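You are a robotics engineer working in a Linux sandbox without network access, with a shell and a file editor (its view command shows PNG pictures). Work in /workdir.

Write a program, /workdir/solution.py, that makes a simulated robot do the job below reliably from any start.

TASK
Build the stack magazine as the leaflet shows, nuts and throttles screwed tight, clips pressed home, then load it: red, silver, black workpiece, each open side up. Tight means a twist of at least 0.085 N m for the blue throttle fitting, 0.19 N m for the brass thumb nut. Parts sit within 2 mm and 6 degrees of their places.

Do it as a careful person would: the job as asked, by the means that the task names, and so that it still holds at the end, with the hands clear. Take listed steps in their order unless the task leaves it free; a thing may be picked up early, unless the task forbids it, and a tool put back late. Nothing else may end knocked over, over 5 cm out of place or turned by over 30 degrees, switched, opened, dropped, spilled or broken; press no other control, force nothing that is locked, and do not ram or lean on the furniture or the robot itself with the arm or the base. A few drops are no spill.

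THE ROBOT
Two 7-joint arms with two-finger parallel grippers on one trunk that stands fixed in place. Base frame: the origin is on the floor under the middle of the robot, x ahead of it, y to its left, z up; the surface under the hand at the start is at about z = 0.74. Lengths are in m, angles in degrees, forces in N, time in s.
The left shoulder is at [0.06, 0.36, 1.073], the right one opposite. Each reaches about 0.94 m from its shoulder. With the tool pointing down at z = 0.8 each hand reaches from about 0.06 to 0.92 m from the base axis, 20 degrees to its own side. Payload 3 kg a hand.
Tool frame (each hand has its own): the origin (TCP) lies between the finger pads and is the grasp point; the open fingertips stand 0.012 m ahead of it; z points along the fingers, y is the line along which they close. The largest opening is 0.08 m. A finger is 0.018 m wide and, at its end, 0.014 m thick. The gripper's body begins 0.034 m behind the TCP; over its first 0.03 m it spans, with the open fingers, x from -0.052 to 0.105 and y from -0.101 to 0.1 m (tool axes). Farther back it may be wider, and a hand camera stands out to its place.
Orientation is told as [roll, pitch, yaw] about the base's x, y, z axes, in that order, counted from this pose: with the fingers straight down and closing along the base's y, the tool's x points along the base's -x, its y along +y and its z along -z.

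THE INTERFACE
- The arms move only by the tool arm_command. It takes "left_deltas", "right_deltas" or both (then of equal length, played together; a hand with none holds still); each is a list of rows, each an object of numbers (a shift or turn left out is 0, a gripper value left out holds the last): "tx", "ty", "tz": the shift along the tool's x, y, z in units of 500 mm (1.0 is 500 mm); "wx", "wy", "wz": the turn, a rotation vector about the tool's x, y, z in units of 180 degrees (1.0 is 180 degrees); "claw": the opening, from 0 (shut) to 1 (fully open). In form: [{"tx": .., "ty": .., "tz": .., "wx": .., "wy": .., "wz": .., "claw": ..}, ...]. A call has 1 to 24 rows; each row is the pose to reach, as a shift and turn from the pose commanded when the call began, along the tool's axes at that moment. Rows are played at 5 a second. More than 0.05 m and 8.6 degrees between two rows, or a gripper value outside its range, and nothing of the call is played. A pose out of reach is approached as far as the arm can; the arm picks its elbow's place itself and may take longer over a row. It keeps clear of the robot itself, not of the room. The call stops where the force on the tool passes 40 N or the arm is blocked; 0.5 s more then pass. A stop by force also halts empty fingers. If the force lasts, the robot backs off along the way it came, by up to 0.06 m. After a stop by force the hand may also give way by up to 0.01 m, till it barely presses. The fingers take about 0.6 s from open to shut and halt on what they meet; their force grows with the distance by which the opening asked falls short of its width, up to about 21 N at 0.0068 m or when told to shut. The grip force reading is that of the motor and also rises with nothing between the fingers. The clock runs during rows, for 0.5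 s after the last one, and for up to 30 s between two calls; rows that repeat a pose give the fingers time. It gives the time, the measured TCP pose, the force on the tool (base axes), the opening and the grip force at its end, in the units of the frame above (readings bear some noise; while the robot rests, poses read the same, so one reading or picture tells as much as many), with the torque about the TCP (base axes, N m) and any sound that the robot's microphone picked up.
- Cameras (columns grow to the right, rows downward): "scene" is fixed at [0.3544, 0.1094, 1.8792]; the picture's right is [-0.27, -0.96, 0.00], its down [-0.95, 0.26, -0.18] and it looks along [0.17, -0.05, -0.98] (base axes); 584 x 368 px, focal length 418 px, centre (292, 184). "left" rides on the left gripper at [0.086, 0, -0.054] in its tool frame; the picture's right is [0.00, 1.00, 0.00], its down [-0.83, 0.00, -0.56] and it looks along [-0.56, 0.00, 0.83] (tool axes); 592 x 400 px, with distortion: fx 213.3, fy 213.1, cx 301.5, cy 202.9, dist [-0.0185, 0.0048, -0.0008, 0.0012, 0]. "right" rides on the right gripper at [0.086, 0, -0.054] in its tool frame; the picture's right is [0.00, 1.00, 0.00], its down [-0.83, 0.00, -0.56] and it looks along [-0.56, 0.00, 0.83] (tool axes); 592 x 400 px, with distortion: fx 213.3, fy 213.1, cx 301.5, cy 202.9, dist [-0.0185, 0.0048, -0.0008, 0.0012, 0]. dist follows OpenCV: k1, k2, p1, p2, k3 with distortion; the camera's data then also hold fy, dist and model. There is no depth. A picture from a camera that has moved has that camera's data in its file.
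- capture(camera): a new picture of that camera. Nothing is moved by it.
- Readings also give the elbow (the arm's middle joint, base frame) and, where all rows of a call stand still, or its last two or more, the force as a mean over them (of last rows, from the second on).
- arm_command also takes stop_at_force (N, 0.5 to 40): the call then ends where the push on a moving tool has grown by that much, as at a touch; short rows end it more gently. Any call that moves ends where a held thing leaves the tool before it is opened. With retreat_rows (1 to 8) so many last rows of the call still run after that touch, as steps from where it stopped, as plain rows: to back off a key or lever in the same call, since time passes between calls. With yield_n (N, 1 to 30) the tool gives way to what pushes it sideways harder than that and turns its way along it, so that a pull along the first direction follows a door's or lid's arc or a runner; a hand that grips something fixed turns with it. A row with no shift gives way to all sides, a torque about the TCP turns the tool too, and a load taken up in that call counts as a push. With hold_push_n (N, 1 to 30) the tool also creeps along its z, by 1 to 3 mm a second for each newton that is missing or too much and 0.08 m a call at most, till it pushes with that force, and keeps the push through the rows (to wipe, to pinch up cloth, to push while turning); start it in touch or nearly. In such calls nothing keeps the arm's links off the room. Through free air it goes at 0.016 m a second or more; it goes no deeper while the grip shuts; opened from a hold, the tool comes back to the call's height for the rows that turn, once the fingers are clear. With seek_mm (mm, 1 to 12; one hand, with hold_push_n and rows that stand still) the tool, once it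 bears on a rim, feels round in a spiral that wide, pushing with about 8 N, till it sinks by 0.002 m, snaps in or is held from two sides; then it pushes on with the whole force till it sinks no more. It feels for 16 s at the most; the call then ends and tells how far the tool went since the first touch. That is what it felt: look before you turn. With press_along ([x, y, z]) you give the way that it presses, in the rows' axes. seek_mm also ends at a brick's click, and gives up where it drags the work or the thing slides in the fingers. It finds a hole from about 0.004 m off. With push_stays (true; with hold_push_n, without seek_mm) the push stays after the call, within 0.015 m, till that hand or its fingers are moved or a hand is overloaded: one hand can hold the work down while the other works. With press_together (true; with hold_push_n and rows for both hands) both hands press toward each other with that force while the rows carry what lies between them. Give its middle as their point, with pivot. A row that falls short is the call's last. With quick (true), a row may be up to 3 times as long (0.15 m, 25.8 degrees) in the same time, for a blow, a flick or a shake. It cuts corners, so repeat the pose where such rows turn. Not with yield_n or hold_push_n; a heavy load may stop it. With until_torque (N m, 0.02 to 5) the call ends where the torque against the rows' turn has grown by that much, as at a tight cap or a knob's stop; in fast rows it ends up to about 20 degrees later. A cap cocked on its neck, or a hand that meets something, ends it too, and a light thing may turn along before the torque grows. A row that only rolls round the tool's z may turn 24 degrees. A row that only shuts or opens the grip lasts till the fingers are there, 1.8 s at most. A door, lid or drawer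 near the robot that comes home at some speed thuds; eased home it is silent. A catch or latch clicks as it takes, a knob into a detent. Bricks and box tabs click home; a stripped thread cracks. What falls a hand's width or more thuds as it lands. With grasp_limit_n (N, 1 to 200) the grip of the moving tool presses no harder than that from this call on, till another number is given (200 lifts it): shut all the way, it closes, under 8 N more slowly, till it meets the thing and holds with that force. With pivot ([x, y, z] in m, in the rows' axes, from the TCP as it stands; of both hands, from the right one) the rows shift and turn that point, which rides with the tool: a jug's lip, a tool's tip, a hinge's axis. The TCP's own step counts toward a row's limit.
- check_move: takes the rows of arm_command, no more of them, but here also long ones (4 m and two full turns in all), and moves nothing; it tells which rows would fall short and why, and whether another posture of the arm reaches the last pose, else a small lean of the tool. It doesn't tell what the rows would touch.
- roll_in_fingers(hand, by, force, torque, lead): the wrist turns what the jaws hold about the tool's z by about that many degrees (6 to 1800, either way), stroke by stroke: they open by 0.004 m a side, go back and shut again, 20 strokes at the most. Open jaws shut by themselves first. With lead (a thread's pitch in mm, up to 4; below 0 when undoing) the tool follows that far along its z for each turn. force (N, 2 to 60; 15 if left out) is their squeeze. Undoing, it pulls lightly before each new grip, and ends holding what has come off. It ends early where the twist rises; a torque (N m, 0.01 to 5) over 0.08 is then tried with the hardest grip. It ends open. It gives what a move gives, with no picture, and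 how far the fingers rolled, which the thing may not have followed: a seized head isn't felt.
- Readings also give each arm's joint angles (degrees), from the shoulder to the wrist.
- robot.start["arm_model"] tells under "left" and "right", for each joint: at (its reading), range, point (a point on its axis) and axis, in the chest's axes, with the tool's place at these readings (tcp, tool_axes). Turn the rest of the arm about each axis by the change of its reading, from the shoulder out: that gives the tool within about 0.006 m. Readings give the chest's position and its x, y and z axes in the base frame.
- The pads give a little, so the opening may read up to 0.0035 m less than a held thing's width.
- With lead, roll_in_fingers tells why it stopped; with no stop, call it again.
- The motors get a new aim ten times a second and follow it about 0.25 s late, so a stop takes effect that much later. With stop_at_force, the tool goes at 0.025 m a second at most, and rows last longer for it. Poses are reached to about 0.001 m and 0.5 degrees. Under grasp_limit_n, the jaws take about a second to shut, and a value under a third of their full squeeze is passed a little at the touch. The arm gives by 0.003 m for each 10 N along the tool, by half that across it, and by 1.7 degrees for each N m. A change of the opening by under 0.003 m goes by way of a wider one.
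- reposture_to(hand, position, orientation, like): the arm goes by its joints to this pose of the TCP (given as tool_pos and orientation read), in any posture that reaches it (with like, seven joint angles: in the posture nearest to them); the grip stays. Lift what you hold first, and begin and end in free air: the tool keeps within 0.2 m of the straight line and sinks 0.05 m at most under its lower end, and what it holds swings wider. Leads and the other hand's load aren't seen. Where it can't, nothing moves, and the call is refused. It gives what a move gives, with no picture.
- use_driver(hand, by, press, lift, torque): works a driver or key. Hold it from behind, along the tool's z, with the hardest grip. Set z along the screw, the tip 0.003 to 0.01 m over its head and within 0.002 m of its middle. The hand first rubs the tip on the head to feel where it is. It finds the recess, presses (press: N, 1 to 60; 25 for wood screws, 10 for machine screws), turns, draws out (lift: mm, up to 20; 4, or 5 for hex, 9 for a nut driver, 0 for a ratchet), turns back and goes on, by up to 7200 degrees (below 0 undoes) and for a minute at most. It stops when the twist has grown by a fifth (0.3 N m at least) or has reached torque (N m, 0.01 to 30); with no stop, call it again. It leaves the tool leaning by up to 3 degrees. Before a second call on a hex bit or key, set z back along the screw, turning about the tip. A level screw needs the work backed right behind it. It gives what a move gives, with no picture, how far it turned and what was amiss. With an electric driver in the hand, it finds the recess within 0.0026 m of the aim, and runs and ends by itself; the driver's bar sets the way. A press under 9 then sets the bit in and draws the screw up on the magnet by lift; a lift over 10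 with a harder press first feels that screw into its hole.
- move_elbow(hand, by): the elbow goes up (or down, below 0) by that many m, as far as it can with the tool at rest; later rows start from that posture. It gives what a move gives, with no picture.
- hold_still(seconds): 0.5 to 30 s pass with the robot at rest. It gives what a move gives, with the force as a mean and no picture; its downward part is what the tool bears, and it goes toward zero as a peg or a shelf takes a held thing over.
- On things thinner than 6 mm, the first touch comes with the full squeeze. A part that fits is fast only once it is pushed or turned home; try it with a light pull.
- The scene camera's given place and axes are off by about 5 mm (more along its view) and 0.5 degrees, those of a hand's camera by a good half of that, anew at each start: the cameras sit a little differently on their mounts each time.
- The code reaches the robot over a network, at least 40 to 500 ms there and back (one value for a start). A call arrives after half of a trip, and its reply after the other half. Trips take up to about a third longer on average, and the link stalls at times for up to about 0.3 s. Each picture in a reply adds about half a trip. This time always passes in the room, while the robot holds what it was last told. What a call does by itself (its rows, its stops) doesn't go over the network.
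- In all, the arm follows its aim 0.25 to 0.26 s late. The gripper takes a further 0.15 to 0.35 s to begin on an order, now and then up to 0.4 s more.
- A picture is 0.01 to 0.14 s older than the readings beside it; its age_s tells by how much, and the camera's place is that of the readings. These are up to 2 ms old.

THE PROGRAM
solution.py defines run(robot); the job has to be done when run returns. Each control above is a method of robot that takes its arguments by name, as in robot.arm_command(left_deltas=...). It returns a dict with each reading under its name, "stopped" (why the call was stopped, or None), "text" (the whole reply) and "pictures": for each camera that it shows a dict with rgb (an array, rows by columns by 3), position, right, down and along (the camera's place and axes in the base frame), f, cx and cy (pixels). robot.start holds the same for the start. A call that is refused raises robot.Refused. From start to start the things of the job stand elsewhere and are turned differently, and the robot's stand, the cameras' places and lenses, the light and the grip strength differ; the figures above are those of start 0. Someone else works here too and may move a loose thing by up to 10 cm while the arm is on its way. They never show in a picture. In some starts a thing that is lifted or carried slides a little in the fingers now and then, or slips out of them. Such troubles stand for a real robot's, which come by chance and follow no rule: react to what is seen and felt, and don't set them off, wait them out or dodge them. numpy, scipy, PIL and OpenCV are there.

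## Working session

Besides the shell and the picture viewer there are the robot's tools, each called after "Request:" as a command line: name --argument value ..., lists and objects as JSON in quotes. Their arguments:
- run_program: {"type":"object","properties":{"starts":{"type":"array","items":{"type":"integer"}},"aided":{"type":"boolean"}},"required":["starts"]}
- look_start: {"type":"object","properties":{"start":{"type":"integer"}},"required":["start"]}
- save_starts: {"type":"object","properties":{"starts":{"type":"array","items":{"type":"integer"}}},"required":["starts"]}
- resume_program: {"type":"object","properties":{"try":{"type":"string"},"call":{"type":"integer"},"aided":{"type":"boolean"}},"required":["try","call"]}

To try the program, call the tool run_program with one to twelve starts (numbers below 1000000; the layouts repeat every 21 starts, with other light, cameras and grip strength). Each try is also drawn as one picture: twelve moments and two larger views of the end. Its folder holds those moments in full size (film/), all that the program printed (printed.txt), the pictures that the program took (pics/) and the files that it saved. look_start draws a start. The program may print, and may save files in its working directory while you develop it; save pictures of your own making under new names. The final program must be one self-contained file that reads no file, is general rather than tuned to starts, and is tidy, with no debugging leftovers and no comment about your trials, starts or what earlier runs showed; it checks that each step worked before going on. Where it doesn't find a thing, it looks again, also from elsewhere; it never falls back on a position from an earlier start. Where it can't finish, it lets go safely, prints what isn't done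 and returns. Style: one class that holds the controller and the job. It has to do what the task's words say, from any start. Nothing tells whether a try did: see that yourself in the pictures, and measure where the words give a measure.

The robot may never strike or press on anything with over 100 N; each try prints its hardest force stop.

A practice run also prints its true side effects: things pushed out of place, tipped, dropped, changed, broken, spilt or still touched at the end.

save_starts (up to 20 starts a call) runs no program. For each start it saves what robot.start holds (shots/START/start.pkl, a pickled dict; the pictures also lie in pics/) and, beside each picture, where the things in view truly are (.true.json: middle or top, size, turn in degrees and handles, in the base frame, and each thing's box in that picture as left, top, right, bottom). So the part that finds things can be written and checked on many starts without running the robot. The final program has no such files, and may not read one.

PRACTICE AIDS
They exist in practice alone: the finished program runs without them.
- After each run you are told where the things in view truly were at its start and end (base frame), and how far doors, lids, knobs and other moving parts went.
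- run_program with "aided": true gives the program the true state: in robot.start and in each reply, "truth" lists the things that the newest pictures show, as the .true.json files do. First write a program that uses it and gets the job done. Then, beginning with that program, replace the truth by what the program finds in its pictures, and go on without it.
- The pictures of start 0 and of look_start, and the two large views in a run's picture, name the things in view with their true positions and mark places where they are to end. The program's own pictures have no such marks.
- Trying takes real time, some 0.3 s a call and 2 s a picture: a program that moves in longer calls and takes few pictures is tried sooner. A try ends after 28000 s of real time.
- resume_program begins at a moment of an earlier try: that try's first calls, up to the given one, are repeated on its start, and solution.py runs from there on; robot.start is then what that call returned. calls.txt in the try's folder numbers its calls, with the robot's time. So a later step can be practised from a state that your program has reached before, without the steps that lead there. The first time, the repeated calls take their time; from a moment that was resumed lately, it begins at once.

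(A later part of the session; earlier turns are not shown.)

```bash
cd /workdir/dev; sed -n 1,400p src/d_job.py
```

```text
class Assembler:
    """Drives both arms through the leaflet's steps and keeps track of where every loose part is."""

    def __init__(self, robot):
        self.robot = robot
        self.readings = dict(robot.start)
        self.mounts = {hand: MOUNT.copy() for hand in HANDS}
        self.tones = {}
        self.parts, self.done = [], []
        self.furniture = np.zeros(SPOTS.shape[:2], np.float32)
        self.plate = self.free = self.load = None
        self.clips_home = 0

    # ------------------------------------------------------------ arms

    def call(self, control, **arguments):
        """Works one of the robot's controls; counts the clips that snap in or pop out, and notices a lost load."""
        reply = getattr(self.robot, control)(**arguments)
        self.readings.update(reply)
        sounds = str(reply.get("heard", ""))
        self.clips_home += sounds.count("snap") - sounds.count("pop")
        if self.load and self.gap(self.load.hand) < max(self.load.width - 0.006, 0.001):
            self.note_slip()
        return reply

    def note_slip(self):
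        """The fingers have closed further: the held part hangs by a thin piece at its top, or it has fallen."""
        part, tool = self.load, self.tool(self.load.hand)
        part.frame = tool @ part.held
        if self.gap(part.hand) > 0.0015:
            part.frame = raised(part.frame, tool[2, 3] - 0.008 - bounds(part.shape, part.frame)[1][2])
            part.held, part.width = inv(tool) @ part.frame, self.gap(part.hand) + 0.001
        else:
            part.lost, self.load = True, None
        raise RuntimeError(f"the {part.name} slipped in the fingers")

    def tool(self, hand):
        rotation = Rotation.from_euler("xyz", self.readings[f"{hand}_orientation"], degrees=True).as_matrix()
        return pose(self.readings[f"{hand}_tool_pos"], rotation) @ DOWN

    def gap(self, hand):
        return self.readings[f"{hand}_finger_gap"]

    def play(self, paths, gap=None, **options):
        """Sends each hand along its poses, counted from where it is measured to be; False if the call was stopped."""
        origins = {hand: self.tool(hand) for hand in paths}
        for first in range(0, len(next(iter(paths.values()))), 24):
            rows = {}
            for hand, path in paths.items():
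                goals = path[first:first + 24]
                steps = [untwist(inv(origins[hand]) @ goal) / np.repeat([0.5, np.pi], 3) for goal in goals]
                rows[f"{hand}_deltas"] = [dict(zip(("tx", "ty", "tz", "wx", "wy", "wz"), map(float, s))) for s in steps]
                if gap is not None:
                    rows[f"{hand}_deltas"][0]["claw"] = float(np.clip(gap / 0.08, 0, 1))
                origins[hand] = goals[-1]
            stopped = self.call("arm_command", **rows, **options)["stopped"]
            if stopped or any(norm((self.tool(hand) - origins[hand])[:3, 3]) > 0.015 for hand in paths):
                return False
        return True

    def line(self, hand, goal, stride):
        start = self.tool(hand)
        way, spin = (goal - start)[:3, 3], untwist(inv(start) @ goal)[3:]
        count = int(max(norm(way) / stride, np.degrees(norm(spin)) / 6)) + 1
        return [shift(*way * k / count) @ start @ twist(np.r_[0, 0, 0, spin * k / count]) for k in range(1, count + 1)]

    def move(self, hand, goal, stride=0.015, **options):
        return self.play({hand: self.line(hand, goal, stride)}, **options)

    def lift(self, hand, height, stride=0.015, **options):
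        return self.move(hand, raised(self.tool(hand), height), stride, **options)

    def set_gap(self, hand, gap):
        self.play({hand: [self.tool(hand)]}, gap)

    def press(self, hand, force, trail=np.zeros((3, 3)), **options):
        """Lets the hand creep straight down until it pushes with this force, and keep that up through a trail of shifts."""
        tool = self.tool(hand)
        self.play({hand: [shift(*way) @ tool for way in trail]}, hold_push_n=force, press_along=(-tool[2, :3]).tolist(), **options)

    def heights(self, *without):
        return with_parts(self.furniture, [p for p in self.parts if not any(p is other for other in without)])

    def follow_route(self, hand, goal, gap=None):
        """An empty hand goes high over the table; one that carries a part goes lower and more slowly."""
        points, floor, stride = hand_points(round(max(self.gap(hand), gap or 0), 3)), 0.08, 0.04
        if self.load and self.load.hand == hand:
            points, floor, stride = np.r_[points, apply(self.load.held, skin(self.load.shape, 0.008))], 0.025, 0.025
        heights = np.maximum(padded(self.heights(self.load))[-1], TABLE + floor)
        return self.play({hand: route(hand, self.tool(hand), goal, points, heights, stride)}, gap)

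    def travel(self, hand, goal, gap=None):
        """Takes the hand to a pose, over and round whatever is in the way; an arm that is wound up is unwound first."""
        for attempt in range(3):
            if attempt or abs(self.readings[f"{hand}_joint angles"][2]) > 75:
                aloft = tool_at((0.62, 0.3 * side_of(hand), 1.05), (0, 0, 0), 0)
                self.lift(hand, 0.04)
                self.follow_route(hand, aloft)
                self.call("reposture_to", hand=hand, position=aloft[:3, 3].tolist(), orientation=[0, 0, 0],
                          like=[0, 10, 0, 115, 0, 55, 0])
            if self.follow_route(hand, goal, gap):
                return
        raise RuntimeError(f"the {hand} arm was held up on its way")

    def park(self, hand):
        rest = tool_at((0.58, 0.56 * side_of(hand), 1.05), (0, 0, 0), 0)
        if norm((self.tool(hand) - rest)[:3, 3]) > 0.03:
            self.travel(hand, rest)

    def approach(self, hand, goal):
        """Clears the other arm away and takes this one's open hand to the goal."""
        self.park(other_hand(hand))
        self.travel(hand, goal, None if self.load else 0.08)

    # ------------------------------------------------------------ eyes

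    def look(self, hand):
        picture = self.robot.capture(camera=hand)["pictures"][hand]
        axes = np.array([picture["right"], picture["down"], picture["along"]]).T
        told = pose(picture["position"], Rotation.from_matrix(axes).as_matrix()) @ inv(MOUNT)
        apart = untwist(inv(told) @ self.tool(hand))
        image = cv2.GaussianBlur(np.float32(picture["rgb"]), (0, 0), 0.6)
        view = Record(hand=hand, tool=told @ twist(apart / 2 * (norm(apart[:3]) < 0.0015)), mount=self.mounts[hand],
                      gap=self.gap(hand), image=image, level=float(np.median(image)), fx=picture["f"],
                      fy=picture.get("fy", picture["f"]), cx=picture["cx"], cy=picture["cy"],
                      dist=picture.get("dist", np.zeros(5)))
        if hand in self.tones:
            label_colours(view, self.tones[hand])
        return view

    def look_from(self, hand, point, yaw):
        """A view with the fingers straight down at this point, or as near to it as the arm reaches."""
        goal = tool_at(point, (0, 0, 0), yaw)
        while stretch(hand, goal) > 0.69:
            goal = shift(-0.01) @ goal
        self.approach(hand, goal)
        return self.look(hand)

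    def look_down(self, hand, point):
        """A view with the camera itself at this point and the fingers straight down."""
        tools = [shift(*point) @ turn("z", yaw) @ DOWN @ shift(*-MOUNT[:3, 3]) for yaw in range(0, 360, 15)]
        maps = padded(self.heights())
        self.approach(hand, min(tools, key=lambda tool: (pose_cost(hand, tool, hand_points(0.08), maps), stretch(hand, tool))))
        return self.look(hand)

    def look_round(self, point):
        """Three views of the table round a point."""
        hand = self.load.hand if self.load else nearer_hand(point)
        x, y = max(point[0], 0.42), np.clip(point[1], -0.45, 0.45)
        return [self.look_from(hand, (x + ahead, y + aside, TABLE + 0.17), 0)
                for ahead, aside in ((-0.03, 0.09), (0.07, 0), (-0.03, -0.09))]

    def scan(self):
        """Views of the whole table, from both hands at once."""
        views = []
        for x, y in ((0.38, 0.42), (0.38, 0.17), (0.58, 0.17), (0.76, 0.17), (0.76, 0.41), (0.58, 0.42)):
            paths = {hand: self.line(hand, tool_at((x, y * side_of(hand), 1.045), (0, 0, 0), 0), 0.04) for hand in HANDS}
            rows = max(map(len, paths.values())) + 1
            self.play({hand: path + path[-1:] * (rows - len(path)) for hand, path in paths.items()})
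            views += [self.look(hand) for hand in HANDS]
        return views

    def others(self, part):
        return [p for p in self.parts if p is not part and not p.lost and distance(p.frame, part.frame) < 0.35]

    def search(self, part, views, area, stances, count=3, levels=(0,), hints=()):
        """Places that look like the part, the likeliest first: in the area, in these stances and at these levels."""
        others = [p for p in self.parts if p is not part and not p.lost]
        below = np.float32(with_parts(np.zeros_like(self.furniture), [p for p in others if p.carrier is not part]))
        below, nearby = cv2.erode(below, disc(1)), cv2.dilate(below, disc(6))
        cell, guesses = 0.002 if KINDS[part.name].grips else 0.004, [(0.5, hint) for hint in hints]
        for stance, level in product(stances, levels):
            guesses += match_shape(part.shape, raised(stance, level), views, area,
                                   KINDS[part.name].period if upright(stance) else 360, count - bool(level), cell,
                                   lambda spots: nearby[cells(spots)] > level - 0.01)
        if part.name in ("pusher", "sensor"):
            guesses += [(score, turned_about(part.shape, frame)) for score, frame in guesses]
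        taken = [p.frame for p in others if p.name == part.name]
        taken += [self.plate.frame @ step.seat for step in self.done if step.name == part.name]
        found = []
        for score, guess in guesses:
            frame = laid_on(part.shape, guess, below) if len(levels) > 1 else guess
            propped = len(levels) > 1 and (bounds(part.shape, frame)[0][2] > TABLE + 0.001 or np.abs(frame[2, :3]).max() < 0.9999)
            trial = rate(part, frame, nearest_views(views, frame), PROPPED if propped else slack_of(frame), others)
            points = apply(trial.frame, skin(part.shape, 0.01))
            sunk = TABLE + np.median(below[cells(points)]) - points[:, 2].min() > 0.006
            misses = sum(norm((trial.frame - place)[:3, 3]) < 0.008 for place in part.misses)
            trial.score = score - 0.15 * (int(propped) + (not upright(frame)) + 2 * sunk + misses)
            if all(norm((trial.frame - place)[:3, 3]) > 0.012 for place in taken):
                found.append(trial)
        return sorted(found, key=lambda trial: -trial.merit - trial.score)

    def survey(self):
        """Finds all parts and obstacles, and how each camera sits on its hand."""
        views = self.scan()
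        for hand in HANDS:
            self.tones[hand] = table_tone([view for view in views if view.hand == hand])
        for view in views:
            label_colours(view, self.tones[view.hand])
        self.parts = []
        self.plate = self.enlist("plate", views)
        if self.plate.lost:
            raise RuntimeError("the plate is not to be seen")
        self.furniture, self.free = map_furniture(views, self.parts, self.plate)
        x, y = self.plate.frame[:2, 3]
        for hand, (yaw, aside) in product(HANDS, ((75, 0.11), (0, 0.1), (-75, 0.15))):
            views.append(self.look_from(hand, (x - 0.01, y + aside * side_of(hand), 0.88), yaw * side_of(hand)))
        calibrate(self.mounts, self.parts, views, (10, 10, 8, 6, 4, 3, 2.5))
        holder = self.enlist("holder", views)
        self.parts += [new_part("reed", holder.frame @ shift(x, 0, 0.021), holder) for x in (-0.023, 0.023)]
        for name in KINDS:
            for _ in range(KINDS[name].count - sum(part.name == name for part in self.parts)):
                self.enlist(name, views)
        self.find_lost()
        seen = [part for part in self.parts if not part.lost]
        calibrate(self.mounts, [p for p in seen if p.name in ("plate", "rail", "bridge", "stop")], views, (3, 2.5, 2.5))
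        self.furniture, self.free = map_furniture(views, seen, self.plate)

    def enlist(self, name, views):
        """Adds a part of this kind to the known ones, as lost if the views don't show it clearly."""
        part = new_part(name, TABLE_MIDDLE)
        found = self.search(part, views, WORK_AREA, [np.eye(4)], KINDS[name].count + 2)
        part.lost = not found or found[0].merit + found[0].score < LIKELY
        part.frame = found[0].frame if found else part.frame
        self.parts.append(part)
        return part

    def settle(self, part, frame):
        """Takes note of a part's place, and of that of the parts that it carries."""
        for rider in self.parts:
            if rider.carrier is part:
                rider.frame, rider.lost = frame @ inv(part.frame) @ rider.frame, False
        part.frame, part.lost = frame, False

    def locate(self, part):
        """Looks for a part that is not where it was: first round that place, then over the whole table."""
        views = self.look_round(part.frame[:3, 3])
        if part.carrier:
            carriers = self.search(part.carrier, views, around(part.carrier.frame, 0.15), [np.eye(4)])
            if carriers and carriers[0].merit > LIKELY and distance(carriers[0].frame, part.carrier.frame) > 0.004:
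                return self.settle(part.carrier, carriers[0].frame)
        stances, hints = [np.eye(4)], []
        if KINDS[part.name].grips:
            stances = rests(part.name)
            hints = [shift(x, y) @ part.frame for x, y in product((0, -0.009, 0.009), repeat=2) if self.lies_on_plate(part)]
        levels = LEVELS if KINDS[part.name].grips else (0,)
        found = self.search(part, views, around(part.frame, 0.2), stances, 3, levels, hints)
        if not found or found[0].merit + found[0].score < SURE:
            for hand in HANDS:
                self.park(hand)
            found += self.search(part, views + self.scan(), WORK_AREA, stances, 3, levels)
        best = max(found, key=lambda trial: trial.merit + trial.score, default=None)
        if best and best.merit + best.score > LIKELY:
            part.confirmed = distance(part.frame, best.frame) < 0.005
            part.carrier = part.carrier if part.confirmed else None
            self.settle(part, best.frame)

    def find_lost(self):
        for part in self.parts:
            if part.lost:
                self.locate(part)
        if self.plate.lost:
            raise RuntimeError("the plate is not to be seen")

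    def recognise(self, part, view):
        """Takes the part's exact place from a close view; False if the view doesn't show it there."""
        others, frame = self.others(part), part.frame
        kept = rate(part, frame, [view], slack_of(frame), others)
        nearby = self.search(part, [view], around(frame, 0.05), [shift(*-frame[:2, 3], -TABLE) @ frame], 1)
        best = max([kept] + [trial for trial in nearby if trial.merit > kept.merit + 0.1], key=lambda trial: trial.merit)
        if best.support < (0.4 if upright(frame) else 0.25) or best.colour < 0.3:
            part.lost = True
            part.misses.append(frame)
            return False
        trials = [best] + [rate(part, best.frame @ roll, [view], PROPPED, others) for roll in lookalikes(part.name)]
        best = max(trials, key=lambda trial: trial.merit + 0.08 * (trial is trials[0]) + 0.25 * markings(trial, view))
        if part.name == "sensor" and upright(best.frame) and arrow_skew(best, view) > 0:
            best.frame = best.frame @ turn("z", 180)
        if part.name.endswith("workpiece"):
            best.frame = open_end_found(best, view)
        self.settle(part, best.frame)
        return True

    def check_neighbours(self, part, view):
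        """Marks the parts near this one as lost if the view shows that they are gone; True if all are in place."""
        gone = [other for other in self.others(part) if distance(other.frame, part.frame) < 0.2
                and not other.confirmed and vanished(other, view, self.others(other))]
        for other in gone:
            other.lost = True
        return not gone

    def track_plate(self, view):
        """Takes the plate's place from a view, or looks for it if it has been moved; False in that case."""
        trial = rate(self.plate, self.plate.frame, [view], (4, 4, 0, 0, 0, 2), self.others(self.plate))
        if trial.support < 0.5 or distance(trial.frame, self.plate.frame) > 0.002:
            again = [rate(self.plate, trial.frame @ nudge, [view], (4, 4, 0, 0, 0, 2), self.others(self.plate)) for nudge in NUDGES]
            trial = max([trial] + again, key=lambda trial: trial.support)
        if trial.support < 0.3:
            self.plate.lost = True
            self.find_lost()
            return False
        self.settle(self.plate, trial.frame)
        return True

    # ------------------------------------------------------------ planning

    def target(self, step):
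        """Where the step's part is to be let go, in the base frame."""
        return raised(self.plate.frame @ step.seat, step.fall)

    def places(self, step, maps, ways=None):
        """The ways to hold the step's part at its place, by default those with a firm grip."""
        ways = [way for way in grips(step.name, 0) if way.cost < LOOSE_GRIP] if ways is None else ways
        return holds(step.name, self.target(step), product(HANDS, ways), maps)

    def free_spots(self, part, rest, heights, shun):
        """Frames on the bare table where the part could rest, each with a cost for being crowded or out of the way."""
        room = cv2.distanceTransform(np.uint8((heights == 0) & (self.free > 0)), cv2.DIST_L2, 3) * CELL
        footprint, found = skin(part.shape, 0.01), []
        yaws = range(0, (KINDS[part.name].period or 1) if upright(rest) else 360, 30)
        for x, y in product(np.arange(0.34, 0.82, 0.02), np.arange(-0.4, 0.41, 0.02)):
            place = shift(x, y, TABLE)
            if room[cells(place[:3, 3])] < 0.02 or (shun and distance(place, shun.frame) < 0.18):
                continue
            way = distance(place, part.frame) + distance(place, self.plate.frame)
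            far = max(max(norm(place[:2, 3] - shoulder(hand)[:2]) for hand in HANDS) - 0.74, 0)
            for spot in (place @ turn("z", yaw) @ rest for yaw in yaws):
                space = room[cells(apply(spot, footprint))].min()
                if space > 0.012:
                    found.append((spot, 0.04 / min(space, 0.03) + 3 * way + 10 * far))
        found.sort(key=lambda item: item[1])
        return found[:30] + found[30::max(len(found) // 120, 1)]

    def plan_relay(self, part, picks, rest, seconds=(), shun=None):
        """How to set the part down on the table as in `rest`, where one of the second holds can take it up again."""
        heights = self.heights(part)
        maps, plans = padded(heights), []
        for spot, crowding in self.free_spots(part, rest, heights, shun) if picks else ():
            onward = min((second.cost + take.cost for second in seconds
                          for take in holds(part.name, spot, [(second.hand, second.grip)], maps)), default=np.inf)
            for pick in best_of_each_hand(picks) if onward < np.inf or not seconds else ():
                for put in holds(part.name, spot, [(pick.hand, pick.grip)], maps):
                    cost = pick.cost + put.cost - put.grip.cost + crowding + (onward if seconds else 0)
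                    plans.append(new_plan(cost + KINDS[part.name].relay, part, pick, spot))
        return cheapest(plans)

    def plan_aside(self, part, shun):
        """How to move a part as it lies to a free spot, away from another one."""
        rest = rests(part.name)[rest_of(part.name, part.frame)]
        return self.plan_relay(part, picks_at(part.name, part.frame, padded(self.heights(part))), rest, shun=shun)

    def plan_righting(self, part, step, maps):
        """How to give a toppled part a quarter turn, or to move it to where there is room for that."""
        index = rest_of(part.name, part.frame)
        turned, turning = quarter_turn(part.name, index)
        turns = holds(part.name, part.frame, product(HANDS, turning), maps)
        places = self.places(step, maps, turning) if upright(turned) and not (KINDS[part.name].period or step.fall) else []
        seconds = [Record(hand=hand, grip=way, cost=20) for hand, way in product(HANDS, turning)
                   if apply(turned @ way.pose, hand_points(way.gap))[:, 2].min() > 0.0015]
        return (direct_plan(part, turns, places) or self.plan_relay(part, turns, turned)
                or self.plan_relay(part, picks_at(part.name, part.frame, maps), rests(part.name)[index], seconds))

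    def plan(self, part, step, *without):
        """How to take the part up: for its place in one go, or else for a free spot where it can be gripped anew."""
        maps = padded(self.heights(part, *without))
        if rest_of(part.name, part.frame):
            return self.plan_righting(part, step, maps)
        picks, places = picks_at(part.name, part.frame, maps), self.places(step, maps)
        for place in places:
            place.cost *= 2
        direct = direct_plan(part, picks, places)
        if not places or (direct and direct.cost < picks[0].cost + places[0].cost + KINDS[part.name].relay + 2):
            return direct
        return cheapest([direct, self.plan_relay(part, picks, np.eye(4), best_of_each_hand(places))])

    def plan_drawing(self, part, *without):
        """How to draw a part that no grip suits to where one does, or at least toward the middle of the table."""
        before, after, plans = padded(self.heights(*without)), padded(self.heights(part, *without)), []
        for stroke in strokes(part) if abs(part.frame[2, 0]) < 0.1 else ():
            swept = cells(np.concatenate([apply(frame, skin(part.shape, 0.008)) for frame in stroke.frames]))
            if after[0][swept].max() > TABLE + 0.002 or not self.free[swept].all():
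                continue
            way = fingertip_way((stroke.trail[0], before), (stroke.trail[-1], after))
            picks = picks_at(part.name, stroke.frames[-1], after) if way else []
            gain = distance(part.frame, TABLE_MIDDLE) - distance(stroke.frames[-1], TABLE_MIDDLE)
            if picks or (way and gain > 0.01):
                cost = AWKWARD / 2 + way.cost + (picks[0].cost if picks else 2 * AWKWARD) - 100 * gain
                plans.append(new_plan(cost, part, way, stroke=stroke))
        return cheapest(plans)

    def plan_clearing(self, part, step):
        """How to take a loose part out of the way that keeps the hand from this one or from its place."""
        def apart(other):
            return min(distance(other.frame, part.frame), distance(other.frame, self.target(step)) + 0.05)

        near = [other for other in self.loose() if other is not part and not other.carrier and apart(other) < 0.22]
        plans = []
        for other in sorted(near, key=apart)[:4]:
```

```bash
cd /workdir/dev; sed -n 401,800p src/d_job.py
```

```text
            after = self.plan(part, step, other) or self.plan_drawing(part, other)
            plan = after and self.plan_aside(other, part)
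            if plan:
                plan.cost += after.cost
                plans.append(plan)
        return cheapest(plans)

    def loose(self):
        return [part for part in self.parts if KINDS[part.name].grips and not part.lost]

    def lies_on_plate(self, part):
        points = apply(inv(self.plate.frame) @ part.frame, skin(part.shape, 0.01))
        return np.any(np.all(np.abs(points[:, :2]) < (0.176, 0.044), 1))

    def next_move(self, step):
        """The best way to get on with the step; what has fallen on the plate comes first."""
        plan = cheapest(self.plan(part, step) if part.name == step.name else self.plan_aside(part, self.plate)
                        for part in self.loose() if self.lies_on_plate(part))
        if plan:
            return plan
        spares = [part for part in self.loose() if part.name == step.name]
        plan = cheapest(self.plan(part, step) for part in spares)
        if not plan or (plan.cost > AWKWARD and upright(plan.part.frame)):
            plan = cheapest([plan, *map(self.plan_drawing, spares), *(self.plan_clearing(part, step) for part in spares)])
        if not plan:
            raise RuntimeError(f"no hand can get at the {step.name}" if spares else f"no {step.name} is to be seen")
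        return plan

    # ------------------------------------------------------------ handling

    def aim(self, part, hand, planned):
        """Looks at the part from over a pose planned for it; returns that pose as the look corrects it, None if it is far out."""
        relative = inv(part.frame) @ planned
        self.approach(hand, raised(planned, 0.06))
        view = self.look(hand)
        if not self.recognise(part, view) or not self.check_neighbours(part, view):
            return None
        goal = min((part.frame @ spin @ relative for spin in spins(part.name)), key=lambda goal: angle(inv(planned) @ goal))
        return goal if angle(inv(planned) @ goal) < 12 and distance(planned, goal) < 0.012 else None

    def rub(self, hand, start, trail, push):
        """Takes shut fingertips down to a pose and along a trail from there, pushing down on what they meet if asked."""
        self.move(hand, raised(start, 0.015), gap=0, stop_at_force=6)
        self.move(hand, raised(start, -0.01 if push else 0), 0.002, stop_at_force=2)
        if push:
            self.press(hand, push, trail[1:] - trail[0])
        else:
            self.play({hand: [shift(*way) @ self.tool(hand) for way in trail[1:] - trail[0]]}, stop_at_force=8)

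    def draw(self, part, way, stroke):
        """Draws a part over the table with the fingertips and looks where it has got to."""
        start = self.aim(part, way.hand, shift(*stroke.trail[0]) @ way.pose)
        if start is not None:
            self.rub(way.hand, start, stroke.trail, stroke.push)
            self.settle(part, stroke.frames[-1])
            self.withdraw(way.hand)
            self.recognise(part, self.look(way.hand))

    def pick(self, part, hold):
        """Grips the part and lifts it; False if a close look or the fingers tell that it lies otherwise than planned."""
        hand, grip = hold.hand, hold.grip
        goal = self.aim(part, hand, part.frame @ hold.spin @ grip.pose)
        if goal is None:
            return False
        self.move(hand, raised(goal, 0.03), gap=grip.gap, stop_at_force=10)
        if self.move(hand, raised(goal, 0.007), 0.005, stop_at_force=6):
            self.move(hand, goal, 0.003, stop_at_force=6)
        if (self.tool(hand) - goal)[2, 3] < 0.003:
            self.set_gap(hand, 0)
        width = self.gap(hand) + 0.001
        if not -0.004 - 0.004 * (not upright(part.frame)) < width - grip.width < 0.004:
            self.set_gap(hand, grip.gap)
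            self.lift(hand, 0.06)
            return False
        part.held = inv(self.tool(hand)) @ goal @ inv(grip.pose)
        part.held[1, 3] = inv(grip.pose)[1, 3]
        part.hand, part.width, part.carrier, part.misses, self.load = hand, width, None, [], part
        self.lift(hand, 0.025, 0.01)
        return True

    def measure_held(self, view):
        """Finds how the held part sits in the fingers, where it may have slid or swung."""
        part, trials = self.load, []
        for slide in SLIDES:
            guess = view.tool @ slide @ part.held
            trials.append(rate(part, guess, [view], (2, 0.3, 1.5, 1, 3, 1), self.others(part), view.tool))
            trials[-1].merit += 0.08 * (len(trials) == 1)
        part.frame = max(trials, key=lambda trial: trial.merit).frame
        part.held = inv(view.tool) @ part.frame

    def best_spin(self, frame):
        """The turn of the held part at this frame that suits the arm best."""
        part = self.load
        maps, points = padded(self.heights(part)), hand_points(round(part.width + 0.008, 3))
        tools = [(spin, frame @ spin @ inv(part.held)) for spin in spins(part.name)]
        return min(tools, key=lambda item: (pose_cost(part.hand, item[1], points, maps), stretch(part.hand, item[1])
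                                            + abs(wrist_turn(part.hand, item[1])) / 1000))[0]

    def release(self):
        part, self.load = self.load, None
        part.frame = self.tool(part.hand) @ part.held
        self.set_gap(part.hand, part.width + 0.008)
        self.withdraw(part.hand)

    def withdraw(self, hand):
        self.lift(hand, 0.03, 0.008)
        self.lift(hand, 0.03, gap=0.08)

    def put_down(self, spot):
        part, hand = self.load, self.load.hand
        spot = spot @ self.best_spin(spot)
        self.travel(hand, raised(spot @ inv(part.held), 0.025))
        self.measure_held(self.look(hand))
        goal = spot @ inv(part.held)
        room = apply(goal, hand_points(round(part.width, 3)))[:, 2].min() - TABLE - 0.001
        if self.move(hand, raised(goal, 0.006), 0.005, stop_at_force=5):
            self.move(hand, raised(goal, -min(room, 0.005)), 0.002, stop_at_force=3)
        self.release()
        part.frame = shift(*(part.frame - spot)[:2, 3], TABLE - bounds(part.shape, spot)[0][2]) @ spot

    def let_go(self):
        """Sets a part that is still in the hand down on a free spot."""
        part = self.load
        if part:
            self.lift(part.hand, KINDS[part.name].entry + 0.01, 0.01)
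            grip = Record(pose=inv(part.held), gap=round(part.width + 0.008, 3), cost=0)
            rest = rests(part.name)[rest_of(part.name, self.tool(part.hand) @ part.held)]
            plan = self.plan_relay(part, [Record(hand=part.hand, grip=grip, cost=0)], rest)
            if not plan:
                raise RuntimeError(f"there is no room to set the {part.name} down")
            self.put_down(plan.spot)

    def draw_plate_near(self):
        """Pulls the bare plate toward the robot by a stud, as long as a hand would be cramped at one of its places."""
        for _ in range(2):
            maps = padded(with_parts(self.furniture, [self.plate]))
            if self.done or all(any(place.cost < CRAMPED for place in self.places(step, maps)) for step in LEAFLET):
                return
            stud = self.plate.frame @ shift(*STUD)
            ways = [grip(np.eye(4), (0, 19, yaw, 12, 0), pitch) for yaw, pitch in product(range(0, 360, 45), PITCHES)]
            for hold in holds("plate", stud, product(HANDS, ways), padded(self.heights()))[:1]:
                hand, goal = hold.hand, stud @ hold.grip.pose
                self.approach(hand, raised(goal, 0.06))
                self.move(hand, goal, 0.005, gap=hold.grip.gap, stop_at_force=6)
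                self.set_gap(hand, 0)
                self.move(hand, shift(-0.022) @ self.tool(hand), 0.003, stop_at_force=25)
                self.plate.frame = shift(*(self.tool(hand) - goal)[:2, 3]) @ self.plate.frame
                self.set_gap(hand, hold.grip.gap)
                self.withdraw(hand)
                self.plate.lost = True
                self.find_lost()

    def fetch(self, step):
        """Gets a part for this step into a hand, in a grip that will do at its place."""
        for _ in range(12):
            self.find_lost()
            plan = self.next_move(step)
            if plan.stroke:
                self.draw(plan.part, plan.hold, plan.stroke)
            elif self.pick(plan.part, plan.hold):
                if plan.spot is None:
                    return plan.part
                self.put_down(plan.spot)
        raise RuntimeError(f"the {step.name} could not be picked up")

    # ------------------------------------------------------------ the job

    def real_seat(self, step, view, slack, nudges=(np.eye(4),)):
        """Where the view shows the part of a step that is done."""
        rest = Record(shape=assembly([done for done in self.done if done is not step and not done.fall]), frame=self.plate.frame)
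        seat, others = self.plate.frame @ step.seat, [rest, self.load] if self.load else [rest]
        trials = [rate(new_part(step.name, seat), seat @ nudge, [view], slack, others) for nudge in nudges]
        best = max(trials, key=lambda trial: trial.merit + 0.03 * (trial is trials[0]))
        return best.frame if best.support > 0.35 else seat

    def exact_target(self, step, view):
        """The step's target, moved along with the part that it lies on; by half if it is to fall through onto the plate."""
        if not step.base:
            return self.target(step)
        base = next(done for done in self.done if done.name == step.base)
        seat = self.plate.frame @ base.seat
        offset = untwist(inv(seat) @ self.real_seat(base, view, (1, 1, 0, 0, 0, 0.5)))
        return seat @ twist(offset / 2 if step.fall else offset) @ inv(seat) @ self.target(step)

    def line_up(self, step):
        """Brings the held part just over its place and returns the tool's pose at which it would be there."""
        part, hand, entry = self.load, self.load.hand, KINDS[step.name].entry
        for _ in range(4):
            spin = self.best_spin(self.target(step))
            above = raised(self.target(step) @ spin @ inv(part.held), entry + 0.02)
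            if distance(above, self.tool(hand)) < 0.01 and angle(inv(above) @ self.tool(hand)) < 10:
                self.move(hand, above, 0.008)
            else:
                self.travel(hand, above)
            view = self.look(hand)
            self.measure_held(view)
            if self.track_plate(view):
                goal = self.exact_target(step, view) @ spin @ inv(part.held)
                if distance(goal, above) < 0.006 and angle(inv(goal) @ above) < 4:
                    self.move(hand, raised(goal, entry + 0.009), 0.004, stop_at_force=8)
                    self.move(hand, raised(goal, entry + 0.003), 0.002, stop_at_force=8)
                    return goal
        raise RuntimeError(f"the {step.name} could not be lined up")

    def insert(self, step):
        """Lowers the held part into its place by feel and lets it go there."""
        hand, kind = self.load.hand, KINDS[step.name]

        def short():
            return (self.tool(hand) - goal)[2, 3]

        def snapped():
            return kind.clips and self.clips_home > clips_before

        for attempt in range(3):
            goal, clips_before = raised(self.line_up(step), kind.thread), self.clips_home
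            self.move(hand, raised(goal, 0 if step.fall else -0.005), 0.003, stop_at_force=5)
            levers = step.name == "throttle" and not attempt
            for feeling in [{}] + [{"seek_mm": 3}] * (0 if levers else 2):
                if short() > 0.002 and not snapped():
                    self.press(hand, 6 if step.fall or kind.thread else 10, **feeling)
            if kind.clips and not snapped() and short() < kind.entry - 0.002:
                self.lift(hand, -short() - 0.008, 0.003, stop_at_force=18)
            leeway = 0.002 if kind.clips or kind.thread else 0.003 + 0.0025 * attempt
            if snapped() or (short() < leeway and distance(self.tool(hand), goal) < 0.004):
                if step.fall or step.name == "pusher":
                    self.centre(step)
                elif step.name == "rail":
                    outward = self.plate.frame[:3, 1] * np.sign(step.seat[1, 3])
                    self.move(hand, shift(*0.002 * outward) @ self.tool(hand), 0.0005, stop_at_force=2.5)
                return self.release()
            self.lift(hand, kind.entry + 0.005 - short(), 0.004, stop_at_force=15)
        raise RuntimeError(f"the {step.name} would not go in")

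    def centre(self, step):
        """Shifts a held part that has play in its place to the middle of it."""
        part, hand = self.load, self.load.hand
        if not step.fall:
            self.lift(hand, 0.004, 0.003)
        view = self.look(hand)
        self.measure_held(view)
        self.track_plate(view)
        error = self.exact_target(step, view) @ inv(part.frame)
        squared = turn("z", heading(error) if KINDS[part.name].period else 0) @ shift(*-part.frame[:2, 3])
        goal = shift(*apply(error, part.frame[:3, 3])[:2]) @ squared @ self.tool(hand)
        for _ in range(4):
            if distance(self.tool(hand), goal) > 0.0005:
                self.move(hand, goal, 0.003, stop_at_force=3)
        if not step.fall:
            self.lift(hand, -0.008, 0.002, stop_at_force=4)

    def secure_clips(self):
        """If a clip has popped, draws each clipped part to its seat and presses it, until one has snapped home again."""
        clipped = [step for step in self.done if KINDS[step.name].clips]
        for step in clipped[:1] + clipped:
            if self.clips_home >= len(clipped):
                break
            top = UP * (top_view(SHAPES[step.name], np.eye(4), np.zeros((1, 1, 2)))[1].item() + 0.004)
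            point = apply(self.plate.frame @ step.seat, top)
            way = fingertip_way((point, padded(self.heights())))
            if way:
                self.approach(way.hand, raised(shift(*point) @ way.pose, 0.05))
                view = self.look(way.hand)
                self.track_plate(view)
                real = self.real_seat(step, view, (4, 1, 2, 1, 1, 1), [shift(x * MM) for x in (0, -4, 4, -8, 8)])
                trail = np.linspace(apply(real, top), apply(self.plate.frame @ step.seat, top), 5)
                self.rub(way.hand, shift(*trail[0]) @ way.pose, trail, 4)
                self.press(way.hand, 12)
                self.withdraw(way.hand)
        self.clips_home = len(clipped)

    def straddle(self, part, hand, height):
        """Brings the open fingers down round a nut or a throttle; returns how much higher they stay if they must lean."""
        point = np.r_[part.frame[:2, 3], height]
        outward = np.cross(point - shoulder(hand), UP)
        leans = [np.radians(degrees) * outward / norm(outward) for degrees in range(15)]
        lean = next((lean for lean in leans if stretch(hand, tool_at(point, lean, 0)) < 0.708), leans[-1])
        goal = raised(tool_at(point, lean, middle_yaw(hand, point)), 0.02 * norm(lean))
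        self.approach(hand, raised(goal, 0.03))
        self.move(hand, raised(goal, 0.012), 0.005, gap=(KINDS[part.name].grips[0][3] + 14) * MM, stop_at_force=6)
        self.move(hand, goal, 0.003, stop_at_force=6)
        return goal[2, 3] - height

    def screw(self, part, step):
        """Turns a nut or a throttle on its thread until the twist has twice reached its torque; returns the hand."""
        kind, hand, seat = KINDS[part.name], nearer_hand(part.frame[:3, 3]), self.target(step)[2, 3]
        self.secure_clips()
        stops, spare = 0, self.straddle(part, hand, seat + kind.turn_at + kind.thread / 2)
        for _ in range(int(kind.thread / (2 * LEAD * MM)) + 6):
            height = seat + kind.turn_at + max(part.frame[2, 3] - seat, 0) / 2 + spare
            for _ in range(2):
                if abs(height - self.tool(hand)[2, 3]) > 0.0006:
                    self.lift(hand, height - self.tool(hand)[2, 3], 0.002, stop_at_force=6)
            start, clips_before = self.tool(hand), self.clips_home
            reply = self.call("roll_in_fingers", hand=hand, by=720, force=60, torque=kind.torque, lead=LEAD)
            drift, told = shift(*(self.tool(hand) - start)[:2, 3]), reply["stopped"] or ""
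            self.plate.frame = drift @ self.plate.frame
            part.frame = raised(drift @ part.frame, -float(reply.get("fingers rolled", 0)) / 360 * LEAD * MM)
            slip = re.search(r"at about ([\d.]+) N m", told)
            stops += "torque asked for" in told or bool(slip and float(slip[1]) >= 0.9 * kind.torque)
            amiss = told and not slip and "torque asked for" not in told
            if stops == 2 or amiss or self.clips_home < clips_before:
                break
        self.set_gap(hand, (kind.grips[0][3] + 14) * MM)
        self.withdraw(hand)
        if stops < 2:
            raise RuntimeError(f"the {part.name} did not come tight")
        return hand

    def inspect(self, part, step, hand, highest=0.0):
        """Checks with the camera that the part sits at its place, or at most this much over it."""
        if step.fall:
            return self.inspect_load(part, step, hand)
        view = self.look(hand)
        self.track_plate(view)
        seat = self.plate.frame @ step.seat
        trials = [rate(part, raised(seat, rise), [view], (1.5, 1.5, 2, 1.5, 1.5, 2), self.others(part))
                  for rise in (highest, 0, 0.004, 0.008)]
        best = max(trials, key=lambda trial: trial.merit + 0.1 * (trial is trials[0]))
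        part.lost = best.colour < 0.3 or best.support < 0.4
        if part.lost:
            raise RuntimeError(f"the {part.name} did not stay in its place")
        part.frame = best.frame
        if max(distance(best.frame, seat), best.frame[2, 3] - seat[2, 3] - highest) > 0.0025:
            raise RuntimeError(f"the {part.name} does not sit home")

    def inspect_load(self, part, step, hand):
        """Looks down the tube: the workpiece must show there, with its rims at its seat and not caught higher up."""
        view = self.look_down(hand, (self.plate.frame @ step.seat)[:3, 3] + 0.14 * UP)
        self.track_plate(view)
        part.frame = self.plate.frame @ step.seat
        part.lost = (agreement(part, [view]) or 0) < 0.3
        if part.lost:
            raise RuntimeError(f"the {part.name} is not in the tube")
        home, *caught = (max(fit(Record(name=part.name, shape=part.shape[1:], frame=part.frame @ shift(x, y, rise)), [view],
                                 (1.5, 1.5, 1.5, 2, 2, 0), (3, 2.5, 2.5)) for x, y in product((-0.001, 0.001), repeat=2))
                         for rise in (0, 0.023, step.fall))
        if max(caught) > home + 0.18:
            raise RuntimeError(f"the {part.name} is caught in the tube")

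    def in_place(self, step):
        """A part that already sits in the step's place, or on its thread there, after an earlier attempt."""
        point, thread = self.target(step)[:3, 3], KINDS[step.name].thread
        for part in self.parts:
            if part.name == step.name and distance(part.frame, self.target(step)) < 0.03:
                hand = nearer_hand(point)
                self.look_from(hand, point + UP * (0.09 + thread), middle_yaw(hand, point))
                with suppress(RuntimeError):
                    self.inspect(part, step, hand, thread)
                    return part
        return None

    def mount(self, step):
        part, thread = self.in_place(step), KINDS[step.name].thread
        if not part:
            part = self.fetch(step)
            self.insert(step)
            self.inspect(part, step, part.hand, thread)
        if thread:
            self.inspect(part, step, self.screw(part, step))
        self.parts = [other for other in self.parts if other is not part]
        self.done.append(step)
        self.plate.shape = assembly([done for done in self.done if not done.fall])

    def persist(self, task, *arguments):
        """Does a task, and after a mishap puts down what is held and tries again."""
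        for attempts_left in reversed(range(ATTEMPTS)):
            try:
                self.let_go()
                return task(*arguments)
            except (RuntimeError, self.robot.Refused):
                if not attempts_left:
                    raise

    def run(self):
        try:
            self.persist(self.survey)
            self.persist(self.draw_plate_near)
            for step in LEAFLET[len(self.done):]:
                self.persist(self.mount, step)
                self.persist(self.secure_clips)
            print("The magazine is built and loaded.")
        except (RuntimeError, self.robot.Refused) as trouble:
            print(f"Stopped: {trouble}. Not done: {', '.join(step.name for step in LEAFLET[len(self.done):])}.")
        for hand in HANDS:
            with suppress(RuntimeError, self.robot.Refused):
                self.persist(self.park, hand)


def run(robot):
    Assembler(robot).run()
```

```bash
cd /workdir/dev; cat src/z_dev.py; cat e0.py; cat j.sh lg.sh; cat ed.py; cat mk.py
```

```text
# ======== development harness (not part of the final program)
import pickle, zlib, base64, time as _time, traceback, sys as _sys
np.set_printoptions(suppress=True, linewidth=200, precision=1)
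DEV = Record(n=0, views=[], truth={}, last={}, log=open('log.txt', 'w'), job=open('job.txt', 'w'), t=0, cap=2400, A=None, rates=[])
def say(*a):
    print(f'[{DEV.n}]', *a, file=DEV.log, flush=True)
def job(*a):
    say('##', *a); print(f'[{DEV.n}]', *a, file=DEV.job, flush=True)
def mm(T): return untwist(T) * [1e3, 1e3, 1e3, 57.296, 57.296, 57.296]
class Proxy:
    def __init__(s, r): s._r = r; s.start = r.start; s.Refused = r.Refused
    def __getattr__(s, name):
        def f(**k):
            DEV.n += 1
            if DEV.t > DEV.cap: raise SystemError('time cap')
            try: r = getattr(s._r, name)(**k)
            except s.Refused as e:
                job('!REFUSED', name, str(e)[:200]); raise
            DEV.t = r.get('time', DEV.t)
            for t in r.get('truth', []) or []: DEV.truth.setdefault(t['name'], []).append((DEV.n, t['centre'], t.get('yaw'), t.get('tilt')))
            if name not in ('capture',):
                h = k.get('hand') or ('left' if 'left_deltas' in k else 'right')
                opts = {a: b for a, b in k.items() if 'deltas' not in a and a not in ('press_along', 'hand')}
                rows = k.get(h + '_deltas', [])
                if rows and 'claw' in rows[0]: opts['gap'] = round(rows[0]['claw'] * 80, 1)
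                known = ('time', 'chest', 'stops so far') + tuple(x + y for x in HANDS for y in ('_', ' joints allow'))
                extra = [l for l in r['text'].split('\n') if l.strip() and not l.startswith(known)]
                if h + '_tool_pos' in r:
                    say(f"{r['time']:.0f}s", name[:4], h[0], len(rows), opts or '', 'at', np.array(r[h + '_tool_pos']) * 1e3, np.array(r[h + '_orientation']), 'F', r[h + '_ft_force'], 'M', r[h+'_moment'], 'gap', round(r[h + '_finger_gap'] * 1e3, 1), r[h + '_finger_force'], *extra, '| q', [round(x) for x in r[h + '_joint angles']] if len(rows) > 5 or extra else '')
                else: say(name, r['text'])
                st = r.get('stopped') or ''
                if name == 'roll_in_fingers': job('  roll', r.get('fingers rolled'), r.get('strokes'), np.array(r[h + '_tool_pos']) * 1e3, st[:70], r.get('heard', ''))
                elif 'seek_mm' in k: job('  seek', [v for a, v in r.items() if 'went' in a], st.split(': ', 1)[-1][:60], r.get('heard', ''))
                elif name == 'reposture_to': job('  !reposture', h)
                elif st and 'as much as was asked' not in st: job('  !stop', st[:120], r.get('heard', ''))
                elif any('out of reach' in l for l in extra): job('  !reach', [l[-110:] for l in extra if 'out of reach' in l])
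                elif r.get('heard'): job('  heard', r['heard'])
            return r
        return f
def wrap_method(name, before=None, after=None):
    old = getattr(Assembler, name)
    def new(self, *a, **k):
        if before: before(self, *a)
        try: r = old(self, *a, **k)
        except RuntimeError as e:
            if not getattr(e, 'told', 0): e.told = 1; job('!!', name, e)
            raise
        if after: after(self, r, *a)
        return r
    setattr(Assembler, name, new)
def _looked(self, v, hand):
    v.n = DEV.n
    DEV.views.append(dict(n=DEV.n, hand=hand, tool=v.tool, gap=v.gap, intr=(v.fx, v.fy, v.cx, v.cy, v.dist), parts=[(p.name, p.frame.copy()) for p in self.parts], done=len(self.done), png=cv2.imencode('.png', np.uint8(np.clip(v.image + .5, 0, 255)))[1]))
def where(F): return f'{F[:3, 3] * 1e3} {heading(F):.0f}' + (f' tilt {np.degrees(np.arccos(min(F[2, 2], 1))):.0f}' if F[2, 2] < .9995 else '')
_rate = rate
def rate(part, guess, views, slack, others, pivot=None):
    t = _rate(part, guess, views, slack, others, pivot); t.guess = guess; t.by = _sys._getframe(1).f_code.co_name
    DEV.rates.append(t); return t
def rated(tag, name, by=None):
    T = [t for t in DEV.rates if t.name == name and (by is None or t.by in by)]
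    if T:
        t = max(T, key=lambda t: t.merit); d = mm(inv(T[0].guess) @ t.frame)
        job(f'  {tag} {name} s{t.support:.2f} c{t.colour:.2f}', (f'#{[q is t for q in T].index(True)}' if t is not T[0] else ''), 'd', d)
def clear(*a): DEV.rates = []
def _planned(self, p, step):
    if p.stroke: return job(f'  !plan draw {p.part.name} {where(p.part.frame)} {p.hold.hand[0]} lean {np.degrees(norm(lean_of(p.hold.pose))):.0f} push {p.stroke.push} cost {p.cost:.0f} -> {where(p.stroke.frames[-1])}')
    g = p.hold.grip
    job(f'  plan {p.part.name} {where(p.part.frame)} {p.hold.hand[0]} lean {np.degrees(norm(lean_of(p.part.frame @ p.hold.spin @ g.pose))):.0f} x {g.pose[0, 3] * 1e3:.0f} cost {p.cost:.0f}', '' if p.spot is None else '-> ' + where(p.spot))
def _surveyed(self, r):
    job('survey', 'lost:', [p.name for p in self.parts if p.lost], 'plate', where(self.plate.frame))
def _enlisted(self, p, name, views):
    t = max([t for t in DEV.rates if t.frame is p.frame] or DEV.rates[:1], key=lambda t: t.merit)
    (job if t.merit + t.score < SURE else say)(f'  enlist {name} {where(p.frame)} m{t.score:.2f} s{t.support:.2f} c{t.colour:.2f}')
def _mount(self, step):
    job(f'== {len(self.done)} {step.name} t={DEV.t:.0f}'); checkpoint(self)
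def _located(self, r, part):
    T = sorted([t for t in DEV.rates if t.name == part.name], key=lambda t: -t.merit - t.score)[:3]
    job('  !located' if not part.lost else '  !NOT located', part.name, where(part.frame), [f'{where(t.frame)} m{t.score:.2f} s{t.support:.2f} c{t.colour:.2f}' for t in T])
def _neigh(self, r, part, view):
    if not r: job('  !neighbours gone', [p.name for p in self.parts if p.lost])
def _picked(self, r, part, hold):
    job('  picked' if r else '  !not picked', f'gap {self.gap(hold.hand) * 1e3:.1f}')
def _lined(self, goal, step): DEV.goal = goal
def _release(self):
    if getattr(DEV, 'goal', None) is not None: job('  release off', (self.tool(self.load.hand) - DEV.goal)[:3, 3] * 1e3)
    DEV.goal = None
wrap_method('look', None, _looked)
wrap_method('survey', None, _surveyed)
wrap_method('enlist', clear, _enlisted)
wrap_method('next_move', None, _planned)
wrap_method('locate', clear, _located)
wrap_method('recognise', clear, lambda s, r, p, v: rated('see' if r else '!unseen', p.name))
wrap_method('check_neighbours', None, _neigh)
wrap_method('measure_held', clear, lambda s, r, v: rated('held', s.load.name))
wrap_method('track_plate', clear, lambda s, r, v: rated('plate' if r else '!plate', 'plate'))
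wrap_method('real_seat', clear, lambda s, r, st, *a: rated('base', st.name))
wrap_method('pick', None, _picked)
wrap_method('line_up', None, _lined)
wrap_method('release', _release)
_inspect = Assembler.inspect
def inspect(self, part, *a):
    try: return _inspect(self, part, *a)
    finally: rated('inspect', part.name, ('inspect', '<listcomp>'))
Assembler.inspect = inspect
_fit = fit
def fit(part, *a):
    s = _fit(part, *a)
    if _sys._getframe(1).f_code.co_name == '<genexpr>' and len(part.shape) == 2: DEV.rims.append(round(s, 2))
    return s
def _rims0(*a): DEV.rims = []
wrap_method('inspect_load', _rims0, lambda s, r, p, *a: job('  rims', [max(DEV.rims[i:i + 4]) for i in (0, 4, 8)], [v[-1][1:] for k, v in DEV.truth.items() if k == p.name]))
wrap_method('draw', None, lambda s, r, p, *a: job('  drawn', where(p.frame)))
for _n in ('mount',): wrap_method(_n, _mount)
for _n in ('call', 'travel', 'insert', 'screw', 'fetch', 'let_go', 'secure_clips'): wrap_method(_n)
def checkpoint(self):
    state = {k: v for k, v in self.__dict__.items() if k not in ('robot', 'readings')}
    open(f'ck_{DEV.n}.pkz', 'wb').write(zlib.compress(pickle.dumps(state)))
def devrun(robot, body):
    A = DEV.A = Assembler(Proxy(robot))
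    if STATE:
        A.__dict__.update(pickle.loads(zlib.decompress(base64.b85decode(STATE)))); DEV.n = CALL0
        for p in A.parts: p.__dict__.setdefault('confirmed', False)
        Assembler.survey = lambda self: None
    t0 = _time.time()
    try: body(A)
    except Exception: job('!!!CRASH', traceback.format_exc()); print(traceback.format_exc()[-120:])
    finally:
        pickle.dump(dict(views=DEV.views, truth=DEV.truth, mounts=A.mounts, tones=A.tones), open('dev.pkl', 'wb'))
        job('end', len(A.done), 'sim', A.readings['time'], 'real', round(_time.time() - t0))
def body(A): A.run()
#!/bin/bash
# j.sh RUN PATTERN [from to width]: compact job log
awk -v a=${3:-0} -v b=${4:-99999} '/^\[/{n=substr($1,2)+0} n>=a && n<=b' /workdir/runs/$1/job.txt | grep -E "$2" | sed -E 's/ +/ /g; s/\[ /[/g; s/the twist at the wrist rose to the torque asked for/TIGHT/; s/it turns too hard, or the strokes slip, at about/SLIP/; s/it sank and bears again.*comm/sank/; s/; the commanded pose.*//; s/stopped in row/row/; s/0\.00/.00/g; s/ $//' | cut -c1-${5:-150}
#!/bin/bash
# lg.sh run from to : compact log between call numbers
awk -v a=$2 -v b=$3 '{n=substr($1,2)+0} n>=a && n<=b' /workdir/runs/$1/log.txt | sed -E 's/arm_ //; s/stop_at_force/saf/; s/stopped in row ([0-9]+) \([a-z]+ hand\): the force on the tool changed.*/STOP@\1/; s/; the commanded pose.*//; s/ +/ /g; s/\[ /[/g; s/[{}\x27]//g; s/, /,/g; s/the [a-z]+ tool went since the first touch:/went/' | cut -c1-${4:-260}
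def sub(p,old,new,cnt=1):
    s=open(p).read(); assert s.count(old)>=1,(p,old[:60]); open(p,'w').write(s.replace(old,new,cnt))
def between(p,a,b,new):
    s=open(p).read(); i=s.index(a); j=s.index(b,i); open(p,'w').write(s[:i]+new+s[j:])
A,B,C,D,Z=(f'/workdir/dev/src/{f}.py' for f in('a_geom','b_see','c_plan','d_job','z_dev'))
"""mk.py [experiment.py [checkpoint.pkz]] -> ../solution.py ; no args: the clean program"""
import sys,base64,re
s=''.join(open(f'/workdir/dev/src/{f}.py').read() for f in('a_geom','b_see','c_plan','d_job'))
open('/workdir/dev/main.py','w').write(s)
if len(sys.argv)>1:
    s+=open('/workdir/dev/src/z_dev.py').read()
    s+='STATE=%r\nCALL0=%d\n'%((base64.b85encode(open(sys.argv[2],'rb').read()).decode(),int(re.findall(r'ck_(\d+)',sys.argv[2])[0])) if len(sys.argv)>2 else (None,0))
    s+=open(sys.argv[1]).read()+'\ndef run(robot): devrun(robot, body)\n'
open('/workdir/solution.py','w').write(s)
compile(s,'solution.py','exec')
```

```bash
cd /workdir/dev; grep -n "pin" ../runs/026_start72/job.txt | cut -c1-220 | head -40
```

```text
96:[231] == 7 pin t=706
97:[231]   plan pin [512.  -27.6 740. ] 0 r lean 20 x 0 cost 7 
98:[235]   see pin s0.76 c0.71  d [-0.3 -0.9 -0.   0.   0.   0. ]
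100:[242]   held pin s0.60 c0.97 #5 d [-4.6  0.4  0.8  0.4  8.3 -0. ]
103:[244]   held pin s0.64 c0.91  d [-0.4  0.1  0.   0.1  0.4 -0. ]
110:[253]   inspect pin s0.26 c0.00  d [ 0.2 -0.9 -0.7  0.5  0.  -0. ]
111:[253] !! mount the pin did not stay in its place
112:[253] == 7 pin t=766
114:[258]   inspect pin s0.30 c0.00  d [-0.3 -0.6 -0.4  0.3 -0.   0. ]
115:[264]   !located pin [859.6  40.  745.6] -102 tilt 88 ['[859.6  40.  745.6] -102 tilt 88 m0.73 s0.69 c0.91', '[859.8  -6.9 745.4] 103 tilt 87 m0.68 s0.50 c0.72', '[841.   16.3 768.6] -177 tilt 153 m0.55 s0.37 c0.57']
116:[264] !! next_move no hand can get at the pin
117:[264] == 7 pin t=792
118:[264] !! next_move no hand can get at the pin
119:[264] == 7 pin t=792
120:[264] !! next_move no hand can get at the pin
121:[264] == 7 pin t=792
122:[264] !! next_move no hand can get at the pin
123:[264] == 7 pin t=792
124:[264] !! next_move no hand can get at the pin
```

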